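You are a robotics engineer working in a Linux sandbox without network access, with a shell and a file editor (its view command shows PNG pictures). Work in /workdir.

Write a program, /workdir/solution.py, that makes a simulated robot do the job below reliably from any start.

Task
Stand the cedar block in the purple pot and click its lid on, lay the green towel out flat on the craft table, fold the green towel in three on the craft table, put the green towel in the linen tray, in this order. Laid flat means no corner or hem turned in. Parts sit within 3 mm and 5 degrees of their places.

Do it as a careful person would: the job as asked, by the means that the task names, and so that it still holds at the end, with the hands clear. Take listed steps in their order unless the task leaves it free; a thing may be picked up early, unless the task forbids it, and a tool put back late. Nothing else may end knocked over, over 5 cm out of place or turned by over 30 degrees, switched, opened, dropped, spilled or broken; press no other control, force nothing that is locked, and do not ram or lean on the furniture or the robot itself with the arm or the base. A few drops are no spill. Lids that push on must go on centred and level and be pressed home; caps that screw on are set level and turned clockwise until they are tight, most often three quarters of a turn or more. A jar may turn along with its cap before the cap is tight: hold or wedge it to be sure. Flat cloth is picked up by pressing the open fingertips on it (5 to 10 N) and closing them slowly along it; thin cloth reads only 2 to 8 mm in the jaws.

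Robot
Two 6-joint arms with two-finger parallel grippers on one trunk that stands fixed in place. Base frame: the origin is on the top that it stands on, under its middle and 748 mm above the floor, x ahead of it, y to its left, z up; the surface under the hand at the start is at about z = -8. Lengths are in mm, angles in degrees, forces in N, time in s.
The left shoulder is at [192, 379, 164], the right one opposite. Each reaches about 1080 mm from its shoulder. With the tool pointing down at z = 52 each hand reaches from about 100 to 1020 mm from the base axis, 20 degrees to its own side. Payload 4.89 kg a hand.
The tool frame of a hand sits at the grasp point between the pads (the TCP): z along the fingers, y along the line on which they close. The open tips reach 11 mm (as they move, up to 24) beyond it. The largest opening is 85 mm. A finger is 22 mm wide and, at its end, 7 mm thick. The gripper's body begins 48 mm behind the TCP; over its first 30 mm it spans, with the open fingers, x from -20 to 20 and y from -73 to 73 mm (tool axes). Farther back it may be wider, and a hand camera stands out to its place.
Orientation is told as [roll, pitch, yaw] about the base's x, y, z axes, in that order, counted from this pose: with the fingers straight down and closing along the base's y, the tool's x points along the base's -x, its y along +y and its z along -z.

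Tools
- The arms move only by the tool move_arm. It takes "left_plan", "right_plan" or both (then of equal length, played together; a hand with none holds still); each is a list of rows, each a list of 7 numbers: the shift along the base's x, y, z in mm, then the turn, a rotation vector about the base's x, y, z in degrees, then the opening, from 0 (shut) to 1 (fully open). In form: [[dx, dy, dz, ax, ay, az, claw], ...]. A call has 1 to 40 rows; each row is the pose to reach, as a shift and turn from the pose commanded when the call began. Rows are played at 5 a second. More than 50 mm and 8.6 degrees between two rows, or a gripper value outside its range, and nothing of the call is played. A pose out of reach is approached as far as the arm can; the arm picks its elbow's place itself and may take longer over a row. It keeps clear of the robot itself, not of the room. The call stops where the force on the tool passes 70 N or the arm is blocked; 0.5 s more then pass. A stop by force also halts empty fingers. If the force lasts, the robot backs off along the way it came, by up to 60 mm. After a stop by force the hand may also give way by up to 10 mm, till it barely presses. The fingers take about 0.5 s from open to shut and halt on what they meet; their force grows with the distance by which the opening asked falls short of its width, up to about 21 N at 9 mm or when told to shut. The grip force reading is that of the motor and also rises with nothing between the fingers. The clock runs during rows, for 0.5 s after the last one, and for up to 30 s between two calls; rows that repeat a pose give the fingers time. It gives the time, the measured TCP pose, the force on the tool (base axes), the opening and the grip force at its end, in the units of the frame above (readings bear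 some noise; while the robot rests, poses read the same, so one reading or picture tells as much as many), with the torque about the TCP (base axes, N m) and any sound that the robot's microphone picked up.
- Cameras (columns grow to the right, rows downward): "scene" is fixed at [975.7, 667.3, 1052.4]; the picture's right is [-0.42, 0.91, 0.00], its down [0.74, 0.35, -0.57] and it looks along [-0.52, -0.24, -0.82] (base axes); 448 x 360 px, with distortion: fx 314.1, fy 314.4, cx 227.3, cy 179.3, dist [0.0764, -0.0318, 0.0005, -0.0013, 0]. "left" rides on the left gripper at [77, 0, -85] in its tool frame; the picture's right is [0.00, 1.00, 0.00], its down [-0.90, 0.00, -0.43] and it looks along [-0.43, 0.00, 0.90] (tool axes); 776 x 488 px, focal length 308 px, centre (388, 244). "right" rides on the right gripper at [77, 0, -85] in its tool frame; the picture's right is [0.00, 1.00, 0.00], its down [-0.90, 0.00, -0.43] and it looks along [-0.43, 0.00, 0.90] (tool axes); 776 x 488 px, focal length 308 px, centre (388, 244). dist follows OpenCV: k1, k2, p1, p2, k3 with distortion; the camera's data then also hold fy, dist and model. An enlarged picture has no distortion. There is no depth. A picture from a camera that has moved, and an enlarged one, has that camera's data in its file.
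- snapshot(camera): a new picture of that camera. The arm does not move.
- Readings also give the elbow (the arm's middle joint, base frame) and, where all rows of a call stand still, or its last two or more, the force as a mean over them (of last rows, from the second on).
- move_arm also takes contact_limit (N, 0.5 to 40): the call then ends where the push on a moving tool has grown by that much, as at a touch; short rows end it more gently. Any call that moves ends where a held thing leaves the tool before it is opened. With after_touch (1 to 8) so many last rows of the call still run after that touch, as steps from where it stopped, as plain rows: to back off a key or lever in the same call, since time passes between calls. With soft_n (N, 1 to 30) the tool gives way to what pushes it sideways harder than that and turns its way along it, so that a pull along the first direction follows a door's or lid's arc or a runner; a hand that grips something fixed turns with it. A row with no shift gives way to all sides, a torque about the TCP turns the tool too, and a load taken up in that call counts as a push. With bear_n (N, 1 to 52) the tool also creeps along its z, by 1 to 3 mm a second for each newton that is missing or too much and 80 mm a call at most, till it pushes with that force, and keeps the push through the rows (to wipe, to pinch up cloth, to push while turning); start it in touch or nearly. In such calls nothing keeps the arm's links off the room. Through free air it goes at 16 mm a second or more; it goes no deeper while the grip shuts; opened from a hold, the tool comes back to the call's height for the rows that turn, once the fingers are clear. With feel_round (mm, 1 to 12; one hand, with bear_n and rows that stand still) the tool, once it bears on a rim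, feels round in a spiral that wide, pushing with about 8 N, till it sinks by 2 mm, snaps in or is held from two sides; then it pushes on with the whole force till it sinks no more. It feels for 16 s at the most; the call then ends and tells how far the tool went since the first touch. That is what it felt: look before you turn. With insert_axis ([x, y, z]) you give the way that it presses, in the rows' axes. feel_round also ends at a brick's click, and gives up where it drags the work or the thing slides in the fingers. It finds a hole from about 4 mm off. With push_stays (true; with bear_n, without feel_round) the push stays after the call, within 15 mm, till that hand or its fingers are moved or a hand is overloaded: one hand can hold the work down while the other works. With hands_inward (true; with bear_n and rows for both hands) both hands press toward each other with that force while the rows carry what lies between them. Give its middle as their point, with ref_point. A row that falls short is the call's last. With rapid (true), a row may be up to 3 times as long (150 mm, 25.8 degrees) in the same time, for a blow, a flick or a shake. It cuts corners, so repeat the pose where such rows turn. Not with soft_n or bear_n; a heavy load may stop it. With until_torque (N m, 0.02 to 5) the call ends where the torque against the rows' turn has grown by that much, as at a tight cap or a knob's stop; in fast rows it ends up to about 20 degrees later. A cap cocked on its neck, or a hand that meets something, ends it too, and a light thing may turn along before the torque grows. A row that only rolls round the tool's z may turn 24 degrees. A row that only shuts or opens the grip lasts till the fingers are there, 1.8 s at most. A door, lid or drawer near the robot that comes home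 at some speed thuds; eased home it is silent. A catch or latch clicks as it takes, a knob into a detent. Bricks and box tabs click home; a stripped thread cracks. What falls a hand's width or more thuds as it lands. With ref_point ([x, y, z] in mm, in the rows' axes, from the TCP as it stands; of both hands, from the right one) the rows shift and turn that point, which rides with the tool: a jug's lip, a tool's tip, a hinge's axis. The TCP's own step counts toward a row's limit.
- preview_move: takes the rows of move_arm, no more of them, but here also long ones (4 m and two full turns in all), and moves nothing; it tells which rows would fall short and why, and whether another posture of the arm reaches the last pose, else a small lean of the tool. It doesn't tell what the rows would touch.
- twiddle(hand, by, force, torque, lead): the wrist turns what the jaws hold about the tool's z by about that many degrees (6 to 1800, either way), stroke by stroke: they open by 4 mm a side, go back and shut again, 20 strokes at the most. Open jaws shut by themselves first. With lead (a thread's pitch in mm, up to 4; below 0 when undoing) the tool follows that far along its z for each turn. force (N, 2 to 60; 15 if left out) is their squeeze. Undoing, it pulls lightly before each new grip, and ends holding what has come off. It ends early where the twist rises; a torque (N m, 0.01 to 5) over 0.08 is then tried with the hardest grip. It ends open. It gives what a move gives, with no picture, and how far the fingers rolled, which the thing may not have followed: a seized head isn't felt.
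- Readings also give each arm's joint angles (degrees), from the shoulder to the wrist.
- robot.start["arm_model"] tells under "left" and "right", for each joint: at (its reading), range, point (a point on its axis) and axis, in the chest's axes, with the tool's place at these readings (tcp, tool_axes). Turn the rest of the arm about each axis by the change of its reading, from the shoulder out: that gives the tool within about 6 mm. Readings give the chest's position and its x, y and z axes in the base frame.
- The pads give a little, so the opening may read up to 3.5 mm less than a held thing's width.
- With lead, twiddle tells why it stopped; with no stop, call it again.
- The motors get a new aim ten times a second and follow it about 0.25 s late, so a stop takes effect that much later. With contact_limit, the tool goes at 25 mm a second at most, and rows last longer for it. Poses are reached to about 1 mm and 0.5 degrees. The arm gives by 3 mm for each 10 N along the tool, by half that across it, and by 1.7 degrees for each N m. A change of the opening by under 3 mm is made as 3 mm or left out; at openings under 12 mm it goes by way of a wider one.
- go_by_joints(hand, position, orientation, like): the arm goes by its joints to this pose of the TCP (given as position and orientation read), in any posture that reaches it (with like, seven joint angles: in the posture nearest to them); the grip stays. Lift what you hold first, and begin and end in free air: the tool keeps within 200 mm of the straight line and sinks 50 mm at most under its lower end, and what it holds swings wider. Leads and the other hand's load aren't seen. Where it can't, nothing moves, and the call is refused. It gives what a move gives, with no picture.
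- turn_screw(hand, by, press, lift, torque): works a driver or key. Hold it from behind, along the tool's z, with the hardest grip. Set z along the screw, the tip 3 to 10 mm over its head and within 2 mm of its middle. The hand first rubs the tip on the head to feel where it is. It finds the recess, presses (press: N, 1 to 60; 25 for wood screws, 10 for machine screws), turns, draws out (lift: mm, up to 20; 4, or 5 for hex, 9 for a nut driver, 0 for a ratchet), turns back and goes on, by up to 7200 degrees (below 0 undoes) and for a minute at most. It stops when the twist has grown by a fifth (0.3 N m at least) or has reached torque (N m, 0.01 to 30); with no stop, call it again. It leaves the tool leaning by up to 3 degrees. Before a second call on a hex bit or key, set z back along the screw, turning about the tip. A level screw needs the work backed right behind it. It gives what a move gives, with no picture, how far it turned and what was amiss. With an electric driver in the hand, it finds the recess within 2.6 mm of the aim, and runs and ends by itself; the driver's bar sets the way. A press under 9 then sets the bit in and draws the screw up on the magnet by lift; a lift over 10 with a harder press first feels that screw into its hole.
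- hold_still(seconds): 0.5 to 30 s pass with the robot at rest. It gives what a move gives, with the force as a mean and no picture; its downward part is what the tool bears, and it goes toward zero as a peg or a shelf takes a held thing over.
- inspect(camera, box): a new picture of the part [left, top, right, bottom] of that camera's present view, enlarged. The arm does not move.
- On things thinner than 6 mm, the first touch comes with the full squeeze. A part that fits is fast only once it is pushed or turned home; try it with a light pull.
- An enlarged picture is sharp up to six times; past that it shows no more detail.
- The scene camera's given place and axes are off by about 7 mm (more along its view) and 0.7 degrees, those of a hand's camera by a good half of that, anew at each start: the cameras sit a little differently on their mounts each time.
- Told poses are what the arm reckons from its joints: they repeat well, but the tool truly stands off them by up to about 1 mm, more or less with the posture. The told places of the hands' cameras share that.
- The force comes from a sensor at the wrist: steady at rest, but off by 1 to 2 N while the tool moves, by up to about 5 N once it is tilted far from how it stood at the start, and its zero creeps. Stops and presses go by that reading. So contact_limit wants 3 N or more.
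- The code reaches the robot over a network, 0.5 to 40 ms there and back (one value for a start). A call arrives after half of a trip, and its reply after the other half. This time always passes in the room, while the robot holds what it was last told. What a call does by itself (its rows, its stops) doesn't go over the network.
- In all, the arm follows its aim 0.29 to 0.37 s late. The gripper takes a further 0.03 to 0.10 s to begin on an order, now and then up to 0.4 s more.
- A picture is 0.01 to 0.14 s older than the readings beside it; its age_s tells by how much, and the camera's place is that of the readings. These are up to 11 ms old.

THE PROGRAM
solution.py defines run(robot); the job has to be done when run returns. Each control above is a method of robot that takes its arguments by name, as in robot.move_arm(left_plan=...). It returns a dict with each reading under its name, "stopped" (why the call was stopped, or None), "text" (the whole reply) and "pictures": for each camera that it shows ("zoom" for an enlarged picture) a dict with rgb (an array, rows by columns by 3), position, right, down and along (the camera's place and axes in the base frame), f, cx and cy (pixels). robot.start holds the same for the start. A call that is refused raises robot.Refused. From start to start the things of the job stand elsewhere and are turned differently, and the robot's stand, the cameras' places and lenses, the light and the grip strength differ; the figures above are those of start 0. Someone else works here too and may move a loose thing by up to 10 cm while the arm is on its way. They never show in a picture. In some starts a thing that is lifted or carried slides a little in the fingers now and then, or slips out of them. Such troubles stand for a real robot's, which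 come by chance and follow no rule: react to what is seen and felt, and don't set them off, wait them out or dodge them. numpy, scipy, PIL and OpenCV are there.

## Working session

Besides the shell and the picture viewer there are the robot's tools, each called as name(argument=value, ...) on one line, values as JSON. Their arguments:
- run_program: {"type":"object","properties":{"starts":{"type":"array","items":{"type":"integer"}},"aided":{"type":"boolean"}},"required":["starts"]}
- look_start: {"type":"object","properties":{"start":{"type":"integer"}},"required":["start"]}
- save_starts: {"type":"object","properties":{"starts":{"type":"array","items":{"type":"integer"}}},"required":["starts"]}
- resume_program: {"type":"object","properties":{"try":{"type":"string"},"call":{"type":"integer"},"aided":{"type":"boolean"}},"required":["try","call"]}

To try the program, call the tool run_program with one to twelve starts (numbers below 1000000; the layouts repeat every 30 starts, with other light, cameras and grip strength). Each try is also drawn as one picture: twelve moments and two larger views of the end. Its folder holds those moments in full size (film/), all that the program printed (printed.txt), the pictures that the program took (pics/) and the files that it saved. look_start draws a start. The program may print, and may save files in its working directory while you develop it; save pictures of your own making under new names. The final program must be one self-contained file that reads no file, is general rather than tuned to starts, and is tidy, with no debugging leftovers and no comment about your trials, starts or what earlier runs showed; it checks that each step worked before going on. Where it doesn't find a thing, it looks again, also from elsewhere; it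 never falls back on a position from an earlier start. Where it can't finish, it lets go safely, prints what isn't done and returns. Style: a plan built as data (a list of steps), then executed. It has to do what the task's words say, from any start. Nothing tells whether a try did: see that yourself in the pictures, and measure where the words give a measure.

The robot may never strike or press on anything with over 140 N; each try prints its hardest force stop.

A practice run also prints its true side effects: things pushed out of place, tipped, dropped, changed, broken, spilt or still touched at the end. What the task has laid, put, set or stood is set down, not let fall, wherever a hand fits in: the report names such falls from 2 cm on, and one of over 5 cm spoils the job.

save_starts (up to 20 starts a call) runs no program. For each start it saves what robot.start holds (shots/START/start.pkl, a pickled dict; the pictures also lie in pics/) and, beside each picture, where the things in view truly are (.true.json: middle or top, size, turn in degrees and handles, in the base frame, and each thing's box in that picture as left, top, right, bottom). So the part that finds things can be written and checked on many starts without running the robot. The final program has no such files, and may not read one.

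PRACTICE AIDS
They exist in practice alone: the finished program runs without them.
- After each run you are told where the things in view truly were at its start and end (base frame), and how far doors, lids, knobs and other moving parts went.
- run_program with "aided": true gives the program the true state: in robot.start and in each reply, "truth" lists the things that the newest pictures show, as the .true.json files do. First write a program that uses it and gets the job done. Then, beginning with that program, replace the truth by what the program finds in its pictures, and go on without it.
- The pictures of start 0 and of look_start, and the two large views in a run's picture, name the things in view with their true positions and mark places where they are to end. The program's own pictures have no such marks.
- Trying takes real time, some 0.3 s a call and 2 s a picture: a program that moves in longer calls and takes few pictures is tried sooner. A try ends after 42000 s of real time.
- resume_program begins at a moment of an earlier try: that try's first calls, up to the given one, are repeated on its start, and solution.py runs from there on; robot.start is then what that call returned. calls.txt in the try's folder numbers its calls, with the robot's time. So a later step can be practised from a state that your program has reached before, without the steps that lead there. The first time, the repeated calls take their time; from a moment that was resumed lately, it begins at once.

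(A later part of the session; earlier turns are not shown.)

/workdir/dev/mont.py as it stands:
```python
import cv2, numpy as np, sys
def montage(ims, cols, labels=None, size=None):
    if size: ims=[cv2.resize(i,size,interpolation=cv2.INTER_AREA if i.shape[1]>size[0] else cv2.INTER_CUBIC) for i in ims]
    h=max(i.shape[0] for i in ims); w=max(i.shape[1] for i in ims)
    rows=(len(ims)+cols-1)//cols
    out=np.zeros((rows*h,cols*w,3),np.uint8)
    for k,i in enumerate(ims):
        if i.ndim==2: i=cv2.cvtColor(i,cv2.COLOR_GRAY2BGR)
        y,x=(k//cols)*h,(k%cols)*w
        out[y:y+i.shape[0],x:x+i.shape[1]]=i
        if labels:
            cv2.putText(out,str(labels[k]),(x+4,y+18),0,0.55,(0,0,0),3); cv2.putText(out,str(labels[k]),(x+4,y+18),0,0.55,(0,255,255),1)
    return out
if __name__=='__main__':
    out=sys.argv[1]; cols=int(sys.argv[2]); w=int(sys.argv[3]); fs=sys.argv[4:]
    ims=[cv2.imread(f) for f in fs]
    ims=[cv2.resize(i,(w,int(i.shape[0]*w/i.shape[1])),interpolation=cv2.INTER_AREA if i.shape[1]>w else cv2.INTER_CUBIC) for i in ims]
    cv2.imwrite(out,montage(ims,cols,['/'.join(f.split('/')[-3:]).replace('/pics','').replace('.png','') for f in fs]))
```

```bash
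cd /workdir && cp solution.py dev/final_058.py && cp -r src dev/src_058 && cat solution.py | sed -n 1,620p
```

```text
"""Pots the cedar block, clicks the lid on, then flattens, folds and stows the towel.

Lengths are in mm, angles in degrees, forces in N, places in the robot's base frame.
"""
import math
from collections import namedtuple
from functools import cached_property
from itertools import product

import cv2
import numpy as np
from scipy.optimize import least_squares
from scipy.spatial.transform import Rotation

HANDS = ('left', 'right')
OTHER = {'left': 'right', 'right': 'left'}
SIDE = {'left': 1, 'right': -1}
FINGERS_DOWN = np.diag([-1.0, 1.0, -1.0])
UP = np.array([0.0, 0.0, 1.0])
FULL_OPENING = 85.0
TIP_REACH = 24.0            # the shut fingertips stand this far beyond the TCP
FINGER_HALF_WIDTH = 11.0
KNUCKLE = np.array([18.0, 66.0, -72.0])     # from the shut fingertips, in the tool's axes
CAMERA_IN_TOOL = np.array([77.0, 0.0, -85.0])
CAMERA_SLANT = 25.5
FINGER_SHADOW = np.array([(0, 190), (85, 190), (85, 32), (185, 32), (245, 110), (400, 130), (400, 260), (0, 260)])
WOOD_COLOUR = np.array([170, 124, 86], np.float32)
CLIPPED = 248


class Trouble(Exception):
    """A step did not come off; the plan may try it again."""


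class Slipped(Trouble):
    """What a hand held has left its fingers."""


class Barred(Trouble):
    """An arm cannot go where it was to go."""


# ---------------------------------------------------------------- geometry

def unit(v):
    v = np.asarray(v, float)
    return v / max(np.linalg.norm(v), 1e-9)


def gap(a, b):
    """Distance between two points as seen from above."""
    return float(np.linalg.norm(np.asarray(a, float)[:2] - np.asarray(b, float)[:2]))


def bearing(v):
    return math.degrees(math.atan2(v[1], v[0]))


def heading(angle):
    return np.array([math.cos(math.radians(angle)), math.sin(math.radians(angle))])


def left_of(v):
    return np.array([-v[1], v[0]])


def nearest(angle, reference, period=360):
    """The angle, shifted by whole periods, that lies closest to the reference."""
    return (angle - reference + period / 2) % period - period / 2 + reference


def at(xy, z):
    return np.array([xy[0], xy[1], z], float)


def tool_axes(yaw, *leans):
    """Fingers down at this yaw; each lean (direction, angle) tips the tool's top that way."""
    axes = Rotation.from_euler('z', yaw, degrees=True).as_matrix() @ FINGERS_DOWN
    for toward, angle in leans:
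        axes = Rotation.from_rotvec(angle * at(left_of(unit(toward[:2])), 0), degrees=True).as_matrix() @ axes
    return axes


def turn_between(old, new):
    return Rotation.from_matrix(new @ old.T).as_rotvec(degrees=True)


class Box(namedtuple('Box', 'centre along length width')):
    """A rectangle on the table."""

    @classmethod
    def around(cls, points):
        """The smallest rectangle that holds the points; its long way points away from the robot."""
        centre, sides, angle = cv2.minAreaRect(np.float32(points))
        return cls(np.array(centre), heading(nearest(angle + 90 * (sides[1] > sides[0]), 0, 180)), max(sides), min(sides))

    @property
    def across(self):
        return left_of(self.along)

    def place(self, ahead, leftward=0.0):
        return self.centre + np.multiply.outer(ahead, self.along) + np.multiply.outer(leftward, self.across)

    def local(self, points):
        return (np.asarray(points)[..., :2] - self.centre) @ np.column_stack([self.along, self.across])

    def depth(self, points):
        """How far inside the points lie; below zero outside."""
        return np.min(np.array([self.length, self.width]) / 2 - np.abs(self.local(points)), axis=-1)

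    def holds(self, points, margin=0.0):
        return self.depth(points) > -margin

    def corners(self):
        return self.place(np.array([1, 1, -1, -1]) * self.length / 2, np.array([-1, 1, 1, -1]) * self.width / 2)

    def rim(self):
        corners = self.corners()
        return np.vstack([np.linspace(a, b, 20, endpoint=False) for a, b in zip(corners, np.roll(corners, 1, 0))])


Pose = namedtuple('Pose', 'tcp axes opening', defaults=(None, None, None))


def tips_at(point, axes, opening=None):
    """The pose with the middle of the shut fingertips over a point and the hand's lowest edge at its height."""
    sag = max(FINGER_HALF_WIDTH * abs(axes[2, 0]), KNUCKLE @ np.abs(axes[2]))
    return Pose(point + UP * sag - TIP_REACH * axes[:, 2], axes, opening)


def camera_at(point, yaw, slant=CAMERA_SLANT):
    """The pose that puts a hand's camera at a point; at the full slant it looks straight down."""
    axes = tool_axes(yaw, (heading(yaw), slant))
    return Pose(point - axes @ CAMERA_IN_TOOL, axes, FULL_OPENING)


# ---------------------------------------------------------------- pictures

def wood_in(rgb):
    """The colour of the table's wood in a picture, with its red made up where the camera has clipped it."""
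    sample = np.float32(rgb[:int(0.6 * len(rgb)):4, ::4].reshape(-1, 3))
    red, green, blue = sample.T
    wood = sample[(red > 1.1 * np.minimum(green, 225)) & (green > 1.12 * blue) & (green < 2.2 * blue) & (red > 70)
                  & (blue < 190)]
    if len(wood) < 0.05 * len(sample):
        return WOOD_COLOUR
    colour, whole = np.median(wood, 0), wood[wood[:, 0] < CLIPPED]
    if colour[0] >= CLIPPED:
        colour[0] = colour[1] * (np.median(whole[:, 0] / whole[:, 1]) if len(whole) > 50 else WOOD_COLOUR[0] / WOOD_COLOUR[1])
    return colour


class View:
    """A picture with its camera, set right by the error found for that camera's mount."""

    def __init__(self, picture, mount):
        told = np.column_stack([picture[name] for name in ('right', 'down', 'along')])
        self.picture = picture
        self.origin = np.asarray(picture['position']) + told @ mount[:3]
        self.axes = told @ Rotation.from_rotvec(mount[3:], degrees=True).as_matrix()
        self.focal = picture['f']
        self.centre = np.array([picture['cx'], picture['cy']]) - 0.5

    @cached_property
    def exposure(self):
        """For each colour, how many times brighter than usual the picture is."""
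        return wood_in(self.picture['rgb']) / WOOD_COLOUR

    @property
    def glaring(self):
        return self.exposure.mean() > 1.3

    @cached_property
    def rgb(self):
        """The picture with brightness and colour cast evened out."""
        rgb = np.float32(self.picture['rgb']) / self.exposure
        red, green, blue = np.moveaxis(rgb, -1, 0)
        wood = (self.picture['rgb'][..., 0] >= CLIPPED) & (green > 1.15 * blue)
        red[wood] = np.maximum(red, green * (green / (blue + 1)) ** 0.86)[wood]
        return rgb

    def pixel(self, points):
        local = (np.asarray(points, float) - self.origin) @ self.axes
        return self.centre + self.focal * local[..., :2] / np.maximum(local[..., 2:], 1.0)

    def on_level(self, pixels, z):
        flat = (np.asarray(pixels, float) - self.centre) / self.focal
        rays = np.concatenate([flat, np.ones_like(flat[..., :1])], -1) @ self.axes.T
        return self.origin + rays * (z - self.origin[2]) / rays[..., 2:]

    def from_above(self, grid, z, layer=None):
        """The picture, or a layer of its size, as laid on a level plane; zero where it does not reach."""
        pixels = np.clip(self.pixel(grid.points(z)), -9, 9999).astype(np.float32)
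        source = self.rgb if layer is None else np.asarray(layer, np.float32)
        return cv2.remap(source, pixels[..., 0], pixels[..., 1], cv2.INTER_LINEAR)

    def burnt(self, grid, z):
        return self.from_above(grid, z, self.picture['rgb'][..., 1]) > 215 * min(1, self.exposure[1] + 0.1)

    def visible(self, grid, z):
        """The cells of a level plane that the picture shows past the wide open fingers."""
        clear = np.ones(self.rgb.shape[:2], np.uint8)
        for side in (1, -1):
            cv2.fillPoly(clear, [np.int32(FINGER_SHADOW * (side, 1) + self.centre)], 0)
        return self.from_above(grid, z, clear) > 0.99


class Grid:
    """A level raster: rows run along x, columns along y."""

    def __init__(self, low, high, cell):
        self.low = np.asarray(low, float)[:2]
        self.cell = cell
        self.shape = tuple(np.round((np.asarray(high, float)[:2] - self.low) / cell).astype(int) + 1)

    def points(self, z):
        rows, columns = np.indices(self.shape)
        return np.dstack([self.low[0] + rows * self.cell, self.low[1] + columns * self.cell, np.full(self.shape, z)])

    def place(self, column_row):
        return self.low + self.cell * np.asarray(column_row, float)[..., ::-1]

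    def cell_of(self, points):
        return np.round((np.asarray(points, float)[..., :2] - self.low) / self.cell).astype(np.int32)[..., ::-1]

    def read(self, layer, points):
        columns, rows = np.moveaxis(self.cell_of(points), -1, 0)
        return layer[np.clip(rows, 0, self.shape[0] - 1), np.clip(columns, 0, self.shape[1] - 1)]


# ---------------------------------------------------------------- finding the pot, its lid and the block

Part = namedtuple('Part', 'name height width')
BLOCK = Part('cedar block', 30.0, 30.0)
POT = Part('pot', 26.0, 58.0)
LID = Part('lid', 23.0, 58.0)
BOARD_THICKNESS = 6.0
POT_FLOOR = 4.0
POT_MOUTH_RADIUS = 22.55
SHUT_POT_HEIGHT = 42.5
VENT_COUNT = 18
VENT_SPREAD = 15.5          # root mean square distance of the lid's holes from its middle


def log_colours(image, blur):
    logs = np.log(cv2.GaussianBlur(image, (0, 0), blur) + 6.0)
    return logs[..., 0], logs[..., 1], logs[..., 2]


def disc(radius):
    size = 2 * int(round(radius)) + 1
    return cv2.getStructuringElement(cv2.MORPH_ELLIPSE, (size, size))


def opened(mask, radius):
    return cv2.morphologyEx(mask.astype(np.uint8), cv2.MORPH_OPEN, disc(radius))


def closed(mask, radius):
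    return cv2.morphologyEx(mask.astype(np.uint8), cv2.MORPH_CLOSE, disc(radius))


def grown(mask, radius):
    return cv2.dilate(mask.astype(np.uint8), disc(radius))


def outlines(mask):
    """The outer contours of a mask, largest first."""
    contours, _ = cv2.findContours(mask.astype(np.uint8), cv2.RETR_EXTERNAL, cv2.CHAIN_APPROX_NONE)
    return sorted(contours, key=cv2.contourArea, reverse=True)


def filled(contour, shape):
    return cv2.fillPoly(np.zeros(shape[:2], np.uint8), [contour], 1)


def is_purple(image, blur):
    red, green, blue = log_colours(image, blur)
    return (blue - green > 0.1) & (red - green > 0.05) & (red + blue - 2 * green > 0.4)


def is_wood(image, blur):
    red, green, blue = log_colours(image, blur)
    return (red - green > 0.1) & (green - blue > 0.06) & (green - blue < 0.8) & (red > 3.7)


def cedar_tint(image, blur):
    """How much pinker than the table's wood each spot is; zero off wood and beside purple things."""
    red, green, blue = log_colours(image, blur)
    wood = is_wood(image, blur) & ~grown(is_purple(image, blur), 2 * blur).astype(bool)
    if not wood.any():
        return np.zeros_like(red)
    pink = red + blue - 2 * green
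    ruddy = red - green > np.median((red - green)[wood]) - 0.04
    return np.where(wood & ruddy, np.clip(pink - np.median(pink[wood]), -0.1, 0.3), 0).astype(np.float32)


def spot_parts(view, grid, table):
    """Rough places of the purple things and of the likeliest cedar blocks on a raster."""
    image = view.from_above(grid, table + 25.0)
    blur = 1.5 / grid.cell
    purple, (red, green, blue) = is_purple(image, blur), log_colours(image, blur)
    sheen = (green > 4.9) & (blue > green + 0.04) & (red > green - 0.06) & grown(opened(purple, 2), 55 / grid.cell).astype(bool)
    solid = np.zeros(grid.shape, np.uint8)
    cv2.fillPoly(solid, outlines(closed(purple | sheen, 3 / grid.cell)), 1)
    depth = cv2.distanceTransform(solid, cv2.DIST_L2, 5) * grid.cell
    kernel = disc(12 / grid.cell).astype(np.float32)
    tint = cv2.filter2D(cedar_tint(image, blur), -1, kernel / kernel.sum())
    tint -= np.maximum(cv2.dilate(cv2.erode(tint, disc(24 / grid.cell)), disc(45 / grid.cell)), 0)
    return peaks(depth, grid, 19.0, 42.0), peaks(tint, grid, 0.05, 40.0)


def peaks(score, grid, least, spacing, most=4):
    score, found = score.copy(), []
    while len(found) < most:
        _, best, _, spot = cv2.minMaxLoc(score)
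        if best < least:
            break
        found.append(grid.place(spot))
        cv2.circle(score, spot, int(spacing / grid.cell), 0, -1)
    return found


def find_vents(view, near, z):
    """Middle and spread of the lid's holes near a place, or None if they are not all there."""
    grid = Grid(near[:2] - 50, near[:2] + 50, 0.33)
    dents = cv2.morphologyEx(log_colours(view.from_above(grid, z), 1.2)[2], cv2.MORPH_BLACKHAT, disc(11))
    _, _, stats, middles = cv2.connectedComponentsWithStats((dents > 0.25).astype(np.uint8))
    area = stats[:, cv2.CC_STAT_AREA] * grid.cell ** 2
    extent = stats[:, [cv2.CC_STAT_WIDTH, cv2.CC_STAT_HEIGHT]].max(1) * grid.cell
    holes = grid.place(middles[(area > np.maximum(3, 0.45 * extent ** 2)) & (area < 30) & (extent < 7.5)])
    if len(holes) < VENT_COUNT:
        return None
    middle = min(holes, key=lambda hole: np.sort(np.linalg.norm(holes - hole, axis=1))[:VENT_COUNT].sum())
    for _ in range(3):
        ring = holes[np.argsort(np.linalg.norm(holes - middle, axis=1))[:VENT_COUNT]]
        middle = ring.mean(0)
    radii = np.sort(np.linalg.norm(ring - middle, axis=1))
    if np.ptp(radii[VENT_COUNT // 3:]) > 4.0:
        return None
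    return middle, float(np.sqrt(np.mean(radii ** 2)))


def find_circle(view, near, z, radius, search):
    """Middle, radius and share of the rim seen, for the best round edge near a place."""
    half = radius + search + 5
    grid = Grid(near[:2] - half, near[:2] + half, 0.33)
    logs = np.dstack(log_colours(view.from_above(grid, z), 1.2))
    logs = np.dstack([logs.mean(2), 1.5 * (logs[..., 0] - logs[..., 1]), 1.5 * (logs[..., 2] - logs[..., 1])])
    along_x, along_y = np.gradient(logs, grid.cell, axis=(0, 1))
    xx, yy, xy = (along_x ** 2).sum(2), (along_y ** 2).sum(2), (along_x * along_y).sum(2)
    strength = xx + yy + 0.04 ** 2
    reach = int((radius + 3) / grid.cell)
    dx, dy = np.mgrid[-reach:reach + 1, -reach:reach + 1] * grid.cell
    band = np.exp(-0.5 * ((np.hypot(dx, dy) - radius) / 0.5) ** 2)
    band /= band.sum()
    double = 2 * np.arctan2(dy, dx)
    score = (cv2.filter2D((xx - yy) / strength, -1, band * np.cos(double))
             + cv2.filter2D(2 * xy / strength, -1, band * np.sin(double)))
    score[np.linalg.norm(grid.points(z)[..., :2] - near[:2], axis=2) > search] = -1
    middle = grid.place(cv2.minMaxLoc(score)[3])

    spokes = np.array([heading(angle) for angle in range(0, 360, 4)])
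    steps = radius + np.linspace(-1.5, 1.5, 31)
    cells = ((middle + spokes[:, None] * steps[:, None] - grid.low) / grid.cell).astype(np.float32)
    sxx, syy, sxy = (cv2.remap(m, cells[..., 1], cells[..., 0], cv2.INTER_CUBIC) for m in (xx, yy, xy))
    cos, sin = spokes[:, :1], spokes[:, 1:]
    edge = sxx * cos ** 2 + syy * sin ** 2 + 2 * sxy * cos * sin
    best = edge.argmax(1)
    sharp = (best > 0) & (best < len(steps) - 1) & (edge.max(1) > 0.04 ** 2)
    if sharp.sum() < 12:
        return middle, radius, 0.0
    rim = (middle + spokes * steps[best, None])[sharp]
    fit = least_squares(lambda c: np.linalg.norm(rim - c[:2], axis=1) - c[2], [*middle, radius],
                        loss='cauchy', f_scale=0.2)
    return fit.x[:2], float(fit.x[2]), float((np.abs(fit.fun) < 0.45).sum() / len(spokes))


def footing(view, place, part, table):
    """The height of what a part stands on: the grey board, or else the table."""
    grid = Grid(place[:2] - 45, place[:2] + 45, 1.0)
    image = view.from_above(grid, table + BOARD_THICKNESS)
    margin = np.linalg.norm(grid.points(0)[..., :2] - place[:2], axis=2) - part.width / 2
    around = (margin > 3) & (margin < 9) & ~is_purple(image, 1) & (image.min(2) > 0)
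    return table + BOARD_THICKNESS * ((around & ~is_wood(image, 1)).sum() >= 0.25 * around.sum())


def find_parts(view, grid, table, last_pot=None):
    """The middles of the tops of those parts that a close picture shows standing."""
    purple, cedar = spot_parts(view, grid, table)
    board = table + BOARD_THICKNESS
    found = {}
    for spot in purple:
        vents = find_vents(view, spot, board + LID.height)
        if vents:
            pixel = view.pixel(at(vents[0], board + LID.height))
            z = view.origin[2] - (view.origin[2] - board - LID.height) * VENT_SPREAD / vents[1]
            foot = footing(view, view.on_level(pixel, z), LID, table)
            height = min((LID.height, SHUT_POT_HEIGHT), key=lambda h: abs(foot + h - z))
            found[LID] = view.on_level(pixel, foot + height)
            continue
        middle, _, share = find_circle(view, spot, board + POT.height, POT_MOUTH_RADIUS, 18)
        if share > 0.5 and POT not in found:
            foot = footing(view, middle, POT, table)
            found[POT] = view.on_level(view.pixel(at(middle, board + POT.height)), foot + POT.height)
    for spot in cedar:
        middle, _, share = find_circle(view, spot, board + BLOCK.height, BLOCK.width / 2, 20)
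        if share > 0.5 and gap(middle, spot) < 20:
            pot = found.get(POT, last_pot)
            potted = pot is not None and gap(middle, pot) < POT_MOUTH_RADIUS
            foot = pot[2] - POT.height + POT_FLOOR if potted else footing(view, middle, BLOCK, table)
            found[BLOCK] = view.on_level(view.pixel(at(middle, board + BLOCK.height)), foot + BLOCK.height)
            break
    return found


def fit_mount(sightings, guess):
    """The camera mount's error and the place of a mark, from (picture, pixel) sightings of that mark."""
    def misses(values):
        rays = []
        for picture, pixel in sightings:
            view = View(picture, values[:6])
            rays.append((view.pixel(values[6:]) - pixel) * np.linalg.norm(values[6:] - view.origin) / view.focal)
        return np.concatenate(rays)

    def cost(values):
        return np.concatenate([misses(values) / 0.3, values[:3] / 4.0, values[3:6] / 0.4, (values[8:] - guess[2]) / 0.7])

    fit = least_squares(cost, np.concatenate([np.zeros(6), guess]))
    return fit.x[:6], fit.x[6:], float(np.abs(misses(fit.x)).max()), fit.cost


# ---------------------------------------------------------------- finding the towel, the tray and the table

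TOWEL_LENGTH, TOWEL_WIDTH = 500.0, 300.0
TRAY_LENGTH, TRAY_WIDTH, TRAY_HEIGHT, TRAY_WALL = 366.0, 236.0, 35.0, 6.0
Corner = namedtuple('Corner', 'place inward angle index')


def towel_mask(view, grid, z, tray):
    """Green cloth, with the parts of it that the camera has burnt out: glints, or nearly all in a glaring picture."""
    red, green, blue = log_colours(view.from_above(grid, z), 1.2 / grid.cell)
    cloth = opened((green - red > -0.04) & (2 * green - red - blue > 0.19) & (green > blue), 2 / grid.cell)
    burnt = view.burnt(grid, z) & (green - red > -0.13) & (red - blue < 0.3)
    if tray:
        burnt &= ~tray.holds(grid.points(z), 15)
    for patch in outlines(burnt & ~cloth.astype(bool)):
        glint = filled(patch, grid.shape)
        if cloth[grown(glint, 3) > glint].mean() > (0.05 if view.glaring else 0.3):
            cloth |= glint
    return cloth


class Outline:
    """The towel's silhouette from above."""

    SPACING = 2.0

    def __init__(self, points):
        points = points if cv2.contourArea(np.float32(points), oriented=True) > 0 else points[::-1]
        points = sum(np.roll(points, shift, 0) for shift in (-1, 0, 1)) / 3
        run = np.concatenate([[0], np.cumsum(np.linalg.norm(np.diff(points, axis=0), axis=1))])
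        self.points = np.column_stack([np.interp(np.arange(0, run[-1], self.SPACING), run, p) for p in points.T])
        moments = cv2.moments(np.float32(self.points[:, None]))
        self.area = moments['m00']
        self.centre = np.array([moments['m10'], moments['m01']]) / self.area
        self.box = Box.around(self.points)

    @cached_property
    def corners(self):
        """The convex corners, anticlockwise."""
        span = int(36 / self.SPACING)
        ahead, behind = (np.roll(self.points, shift, 0) - self.points for shift in (-span, span))
        start = np.degrees(np.arctan2(ahead[:, 1], ahead[:, 0]))
        angle = (np.degrees(np.arctan2(behind[:, 1], behind[:, 0])) - start) % 360
        sharpest = np.min([np.roll(angle, shift) for shift in range(-span, span + 1)], axis=0)
        return [Corner(self.points[i], heading(start[i] + angle[i] / 2), angle[i], i)
                for i in np.flatnonzero((angle == sharpest) & (angle < 145))]

    def bulge(self, first, second):
        """How far the outline strays from the straight line between two of its corners."""
        stretch = np.roll(self.points, -first.index, 0)[:(second.index - first.index) % len(self.points) + 1]
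        return float(np.abs((stretch - first.place) @ left_of(unit(second.place - first.place))).max())

    def ends(self):
        """Pairs of square corners that span one of the towel's short hems."""
        square = [corner for corner in self.corners if abs(corner.angle - 92) < 20]
        return [(a, b) for a, b in zip(square, square[1:] + square[:1])
                if -22 < gap(a.place, b.place) - TOWEL_WIDTH < 14 and self.bulge(a, b) < 28]

    def quad(self):
        """The outline's four outermost points, toward the corners of its box."""
        local = self.box.local(self.points)
        return np.array([self.points[np.argmax(local @ way)] for way in ((1, -1), (1, 1), (-1, 1), (-1, -1))])

    def depth(self, point):
        """How far inside the outline a point lies."""
        return cv2.pointPolygonTest(np.float32(self.points), tuple(map(float, point)), True)

    def flaw(self, length, width):
        """By how much the silhouette misses a rectangle of this size: in a side, a diagonal or a dent."""
        quad = self.quad()
        spans = np.linalg.norm(quad[[0, 2, 1, 3, 0, 1]] - quad[[1, 3, 2, 0, 2, 3]], axis=1)
        whole = np.repeat([width, length, math.hypot(width, length)], 2)
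        dent = max(abs(cv2.pointPolygonTest(np.float32(quad), tuple(map(float, p)), True)) for p in self.points[::3])
        return max(np.abs(whole - spans).max(), dent)


def find_towel(views, grid, z, table_top, tray):
    """The towel's outline from one or more views, and whether they show all of it."""
    seen = np.zeros(grid.shape, bool)
    cloth = np.zeros(grid.shape, bool)
    for view in views:
        fresh = view.visible(grid, z) & ~seen
        cloth |= fresh & towel_mask(view, grid, z, tray).astype(bool)
        seen |= fresh
    contours = outlines(closed(cloth & table_top.holds(grid.points(z), 25), 4 / grid.cell))
    if not contours or cv2.contourArea(contours[0]) * grid.cell ** 2 < 3000:
        return None, False
    outline = Outline(grid.place(contours[0][:, 0]))
    return outline, not grid.read(grown(~seen, 4 / grid.cell), outline.points).any()


def fit_tray(images, grid, rough, ahead, aside, turn, step):
    """The palest rim within so far of a rough place, in images laid at that rim's height."""
    blues = [np.where(grown(image.max(2) == 0, 2), np.nan,
                      log_colours(np.maximum(image, WOOD_COLOUR), max(0.8, step / 5))[2]) for image in images]
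    centres = rough.place(*np.mgrid[-ahead:ahead + 1:step, -aside:aside + 1:step].reshape(2, -1))
    best, tray = 0.15, None
    for angle in bearing(rough.along) + np.arange(-turn, turn + 1, step / 2):
        inner, outer = (centres[:, None] + Box(np.zeros(2), heading(angle), TRAY_LENGTH + more, TRAY_WIDTH + more).rim()
                        for more in np.array([-1, 1]) * max(8, 2.5 * step))
        contrast = sum(np.nan_to_num(grid.read(blue, inner) - grid.read(blue, outer)).clip(-0.1, 0.8).mean(1) for blue in blues)
        if contrast.max() > best:
            best, tray = contrast.max(), Box(centres[contrast.argmax()], heading(angle), TRAY_LENGTH, TRAY_WIDTH)
    return tray


def find_tray(image, grid, area):
    """The tray's rim, anywhere in an area and turned any way."""
    rough = fit_tray([image], grid, area, (area.length - TRAY_WIDTH) / 2, (area.width - TRAY_WIDTH) / 2, 88, 16)
    return rough and fit_tray([image], grid, rough, 24, 24, 8, 2)


def find_table(image, seen, burnt, grid):
    """The table's top: its far edge against the dark floor, and the sides of its wood. It begins at the robot."""
    red, green, blue = log_colours(image, 1)
    light = np.where(burnt, 5.3, np.minimum(red, 4.9) + np.clip(red - blue, 0, 0.4))
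    light[grown(~seen, 2) > 0] = np.nan
    depths, sideways = np.arange(500, 850, 2.0), np.arange(-700, 500, 10.0)

    def contrast(angle):
        lines = Box(np.zeros(2), heading(angle), 0, 0)
        inner, outer = (grid.read(light, lines.place(depths[:, None] + more, sideways)) for more in (-5, 5))
        return np.nan_to_num(inner - outer).clip(-0.1, 0.6).mean(1)

    angle = max(np.arange(-25, 25, 0.5), key=lambda angle: contrast(angle).max())
    along, depth = heading(angle), depths[contrast(angle).argmax()]
    wood = is_wood(image, 1) & (red + blue - 2 * green < 0.1) & (red > 4.4) & seen
    patches = outlines(opened(wood & (grid.points(0)[..., :2] @ along < depth - 10), 3))
    if not patches or contrast(angle).max() < 0.03:
        raise Trouble("the table's far edge was not seen")
    right, left = np.percentile(grid.place(np.vstack(patches[:2])[:, 0]) @ left_of(along), (1, 99))
    return Box(along * depth / 2 + left_of(along) * (left + right) / 2, along, depth, left - right)


# ---------------------------------------------------------------- moving the arms

class Arms:
    """Moves the hands through poses in the base frame and keeps the latest readings."""

    WRIST_OFFSET = 127.0
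    WRIST_LINK = 100.0
    WRIST_TO_TCP = 242.0
    ARM_LENGTH = 795.0
    NEAREST_WRIST = ((240, 420), (272, 240))      # heights of the wrist, and its least distance from the arm's foot
    WRIST_SWING = 160.0
    ROWS_PER_CALL = 40

    def __init__(self, robot):
        self.robot = robot
        self.reading = robot.start
        self.base = {hand: np.array(robot.start['arm_model'][hand]['point'][0][:2]) for hand in HANDS}
        self.asked = {hand: min(self.opening(hand), FULL_OPENING) for hand in HANDS}
        self.mount = {hand: np.zeros(6) for hand in HANDS}
        self.sounds = []

    def tcp(self, hand):
        return np.array(self.reading[hand + '_position'], float)

    def axes(self, hand):
        return Rotation.from_euler('xyz', self.reading[hand + '_orientation'], degrees=True).as_matrix() @ FINGERS_DOWN

    def tips(self, hand):
        return self.tcp(hand) - tips_at(np.zeros(3), self.axes(hand)).tcp

    def opening(self, hand):
        return self.reading[hand + '_opening']

    def easy_yaw(self, hand, point):
        """The yaw at which the wrist stands in the middle of its range over this point."""
        out = np.asarray(point)[:2] - self.base[hand]
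        return bearing(out) + SIDE[hand] * math.degrees(math.asin(min(1, self.WRIST_OFFSET / np.linalg.norm(out))))

    def possible_yaw(self, hand, point, yaw):
        """The nearest yaw that the wrist can take over this point. A shut hand keeps to the side it is turned to."""
        easy, tcp = self.easy_yaw(hand, point), self.tcp(hand)
        turned = self.yaw_and_tilt(hand, tcp, self.axes(hand))[0] - self.easy_yaw(hand, tcp)
        preferred = easy + turned / 4 if self.asked[hand] < 1 else easy
        return np.clip(nearest(yaw, preferred), easy - self.WRIST_SWING, easy + self.WRIST_SWING)

    def yaw_and_tilt(self, hand, tcp, axes):
        """An orientation as a yaw within the wrist's range, followed by a tilt (a rotation vector)."""
        back = -axes[:, 2]
        tilt = unit(np.cross(UP, back)) * math.degrees(math.acos(min(1.0, back[2])))
        upright = Rotation.from_rotvec(-tilt, degrees=True).as_matrix() @ axes
        easy = self.easy_yaw(hand, tcp - self.WRIST_TO_TCP * axes[:, 2])
        return nearest(bearing(-upright[:, 0]), easy), tilt

    def reaching(self, hand, tips, axes, opening=None):
```

```bash
cd /workdir && cat dev/tv.py dev/lib.py; ls runs/058_start410 runs/058_start410/pics | head -150; sed -n 1,200p runs/058_start410/calls.txt | cut -c1-110 | head -30
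```

```text
# top views of all pictures of a try from a number on:  tv.py folder first [last]
exec(open('/workdir/dev/lib.py').read())
d=sys.argv[1]; a=int(sys.argv[2]); b=int(sys.argv[3]) if len(sys.argv)>3 else 9999
ims=[];lab=[]
for f in sorted(glob.glob(d+'/pics/*t.png')):
    n=int(os.path.basename(f).split('_')[0])
    if a<=n<=b:
        v=load(f); g=Grid((80,-350),(800,420),3.6); ims.append(u8(v.from_above(g,0))); lab.append(os.path.basename(f)[:5])
cv2.imwrite('/workdir/view/a.png',montage(ims,7,lab)); print(len(ims))
import glob,json,sys,re,os
sys.path.insert(0,'/workdir/dev')
from mont import montage
for f in sorted(glob.glob('/workdir/src/s[0-8]*.py')): exec(open(f).read())
def log(*a): pass
def save(*a): pass
np.set_printoptions(precision=1,suppress=True,linewidth=200)
def load(f,mount=None):
    p=json.load(open(f[:-3]+'json')); p={k:np.array(v) if isinstance(v,list) else v for k,v in p.items()}
    p['rgb']=cv2.imread(f)[:,:,::-1].copy()
    if mount is None:
        mount=np.zeros(6)
        lg=os.path.dirname(f)+'/../log.txt'
        if 'right' in f and os.path.exists(lg):
            m=re.search(r'calib \d \[([^\]]*)\]',open(lg).read())
            if m: mount=np.array(m.group(1).split(),float)
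    return View(p,mount)
def table_of(d):
    return float(re.search(r'table (-?[\d.]+)',open(d+'/log.txt').read()).group(1))
def u8(im): return np.clip(im,0,255).astype(np.uint8)[...,::-1].copy()
runs/058_start410:
calls.txt
film
film.png
pics
printed.txt
solution.py

runs/058_start410/pics:
000_left.json
000_left.png
000_right.json
000_right.png
000_scene.json
000_scene.png
002_left.json
002_left.png
003_right.json
003_right.png
013_right.json
013_right.png
017_right.json
017_right.png
020_right.json
020_right.png
024_right.json
024_right.png
027_right.json
027_right.png
031_right.json
031_right.png
034_right.json
034_right.png
038_right.json
038_right.png
041_right.json
041_right.png
049_right.json
049_right.png
059_right.json
059_right.png
062_right.json
062_right.png
065_right.json
065_right.png
069_right.json
069_right.png
076_right.json
076_right.png
087_right.json
087_right.png
098_right.json
098_right.png
102_left.json
102_left.png
103_right.json
103_right.png
109_right.json
109_right.png
114_left.json
114_left.png
127_right.json
127_right.png
144_right.json
144_right.png
165_right.json
165_right.png
178_right.json
178_right.png
192_right.json
192_right.png
195_right.json
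195_right.png
198_right.json
198_right.png
205_left.json
205_left.png
206_right.json
206_right.png
217_right.json
217_right.png
220_right.json
220_right.png
1 1.9 s move_arm
2 2.0 s snapshot
3 2.0 s snapshot
4 4.7 s move_arm
5 8.2 s move_arm
6 12.2 s move_arm
7 13.3 s move_arm
8 14.4 s move_arm
9 14.6 s preview_move
10 17.5 s move_arm
11 17.5 s snapshot
12 17.7 s preview_move
13 21.6 s move_arm
14 21.7 s snapshot
15 21.8 s preview_move
16 23.9 s move_arm
17 23.9 s snapshot
18 24.0 s preview_move
19 28.1 s move_arm
20 28.2 s snapshot
21 28.2 s preview_move
22 30.4 s move_arm
23 30.4 s snapshot
24 30.5 s preview_move
25 35.4 s move_arm
26 35.5 s snapshot
27 35.5 s preview_move
28 37.7 s move_arm
29 37.7 s snapshot
30 37.8 s preview_move
```

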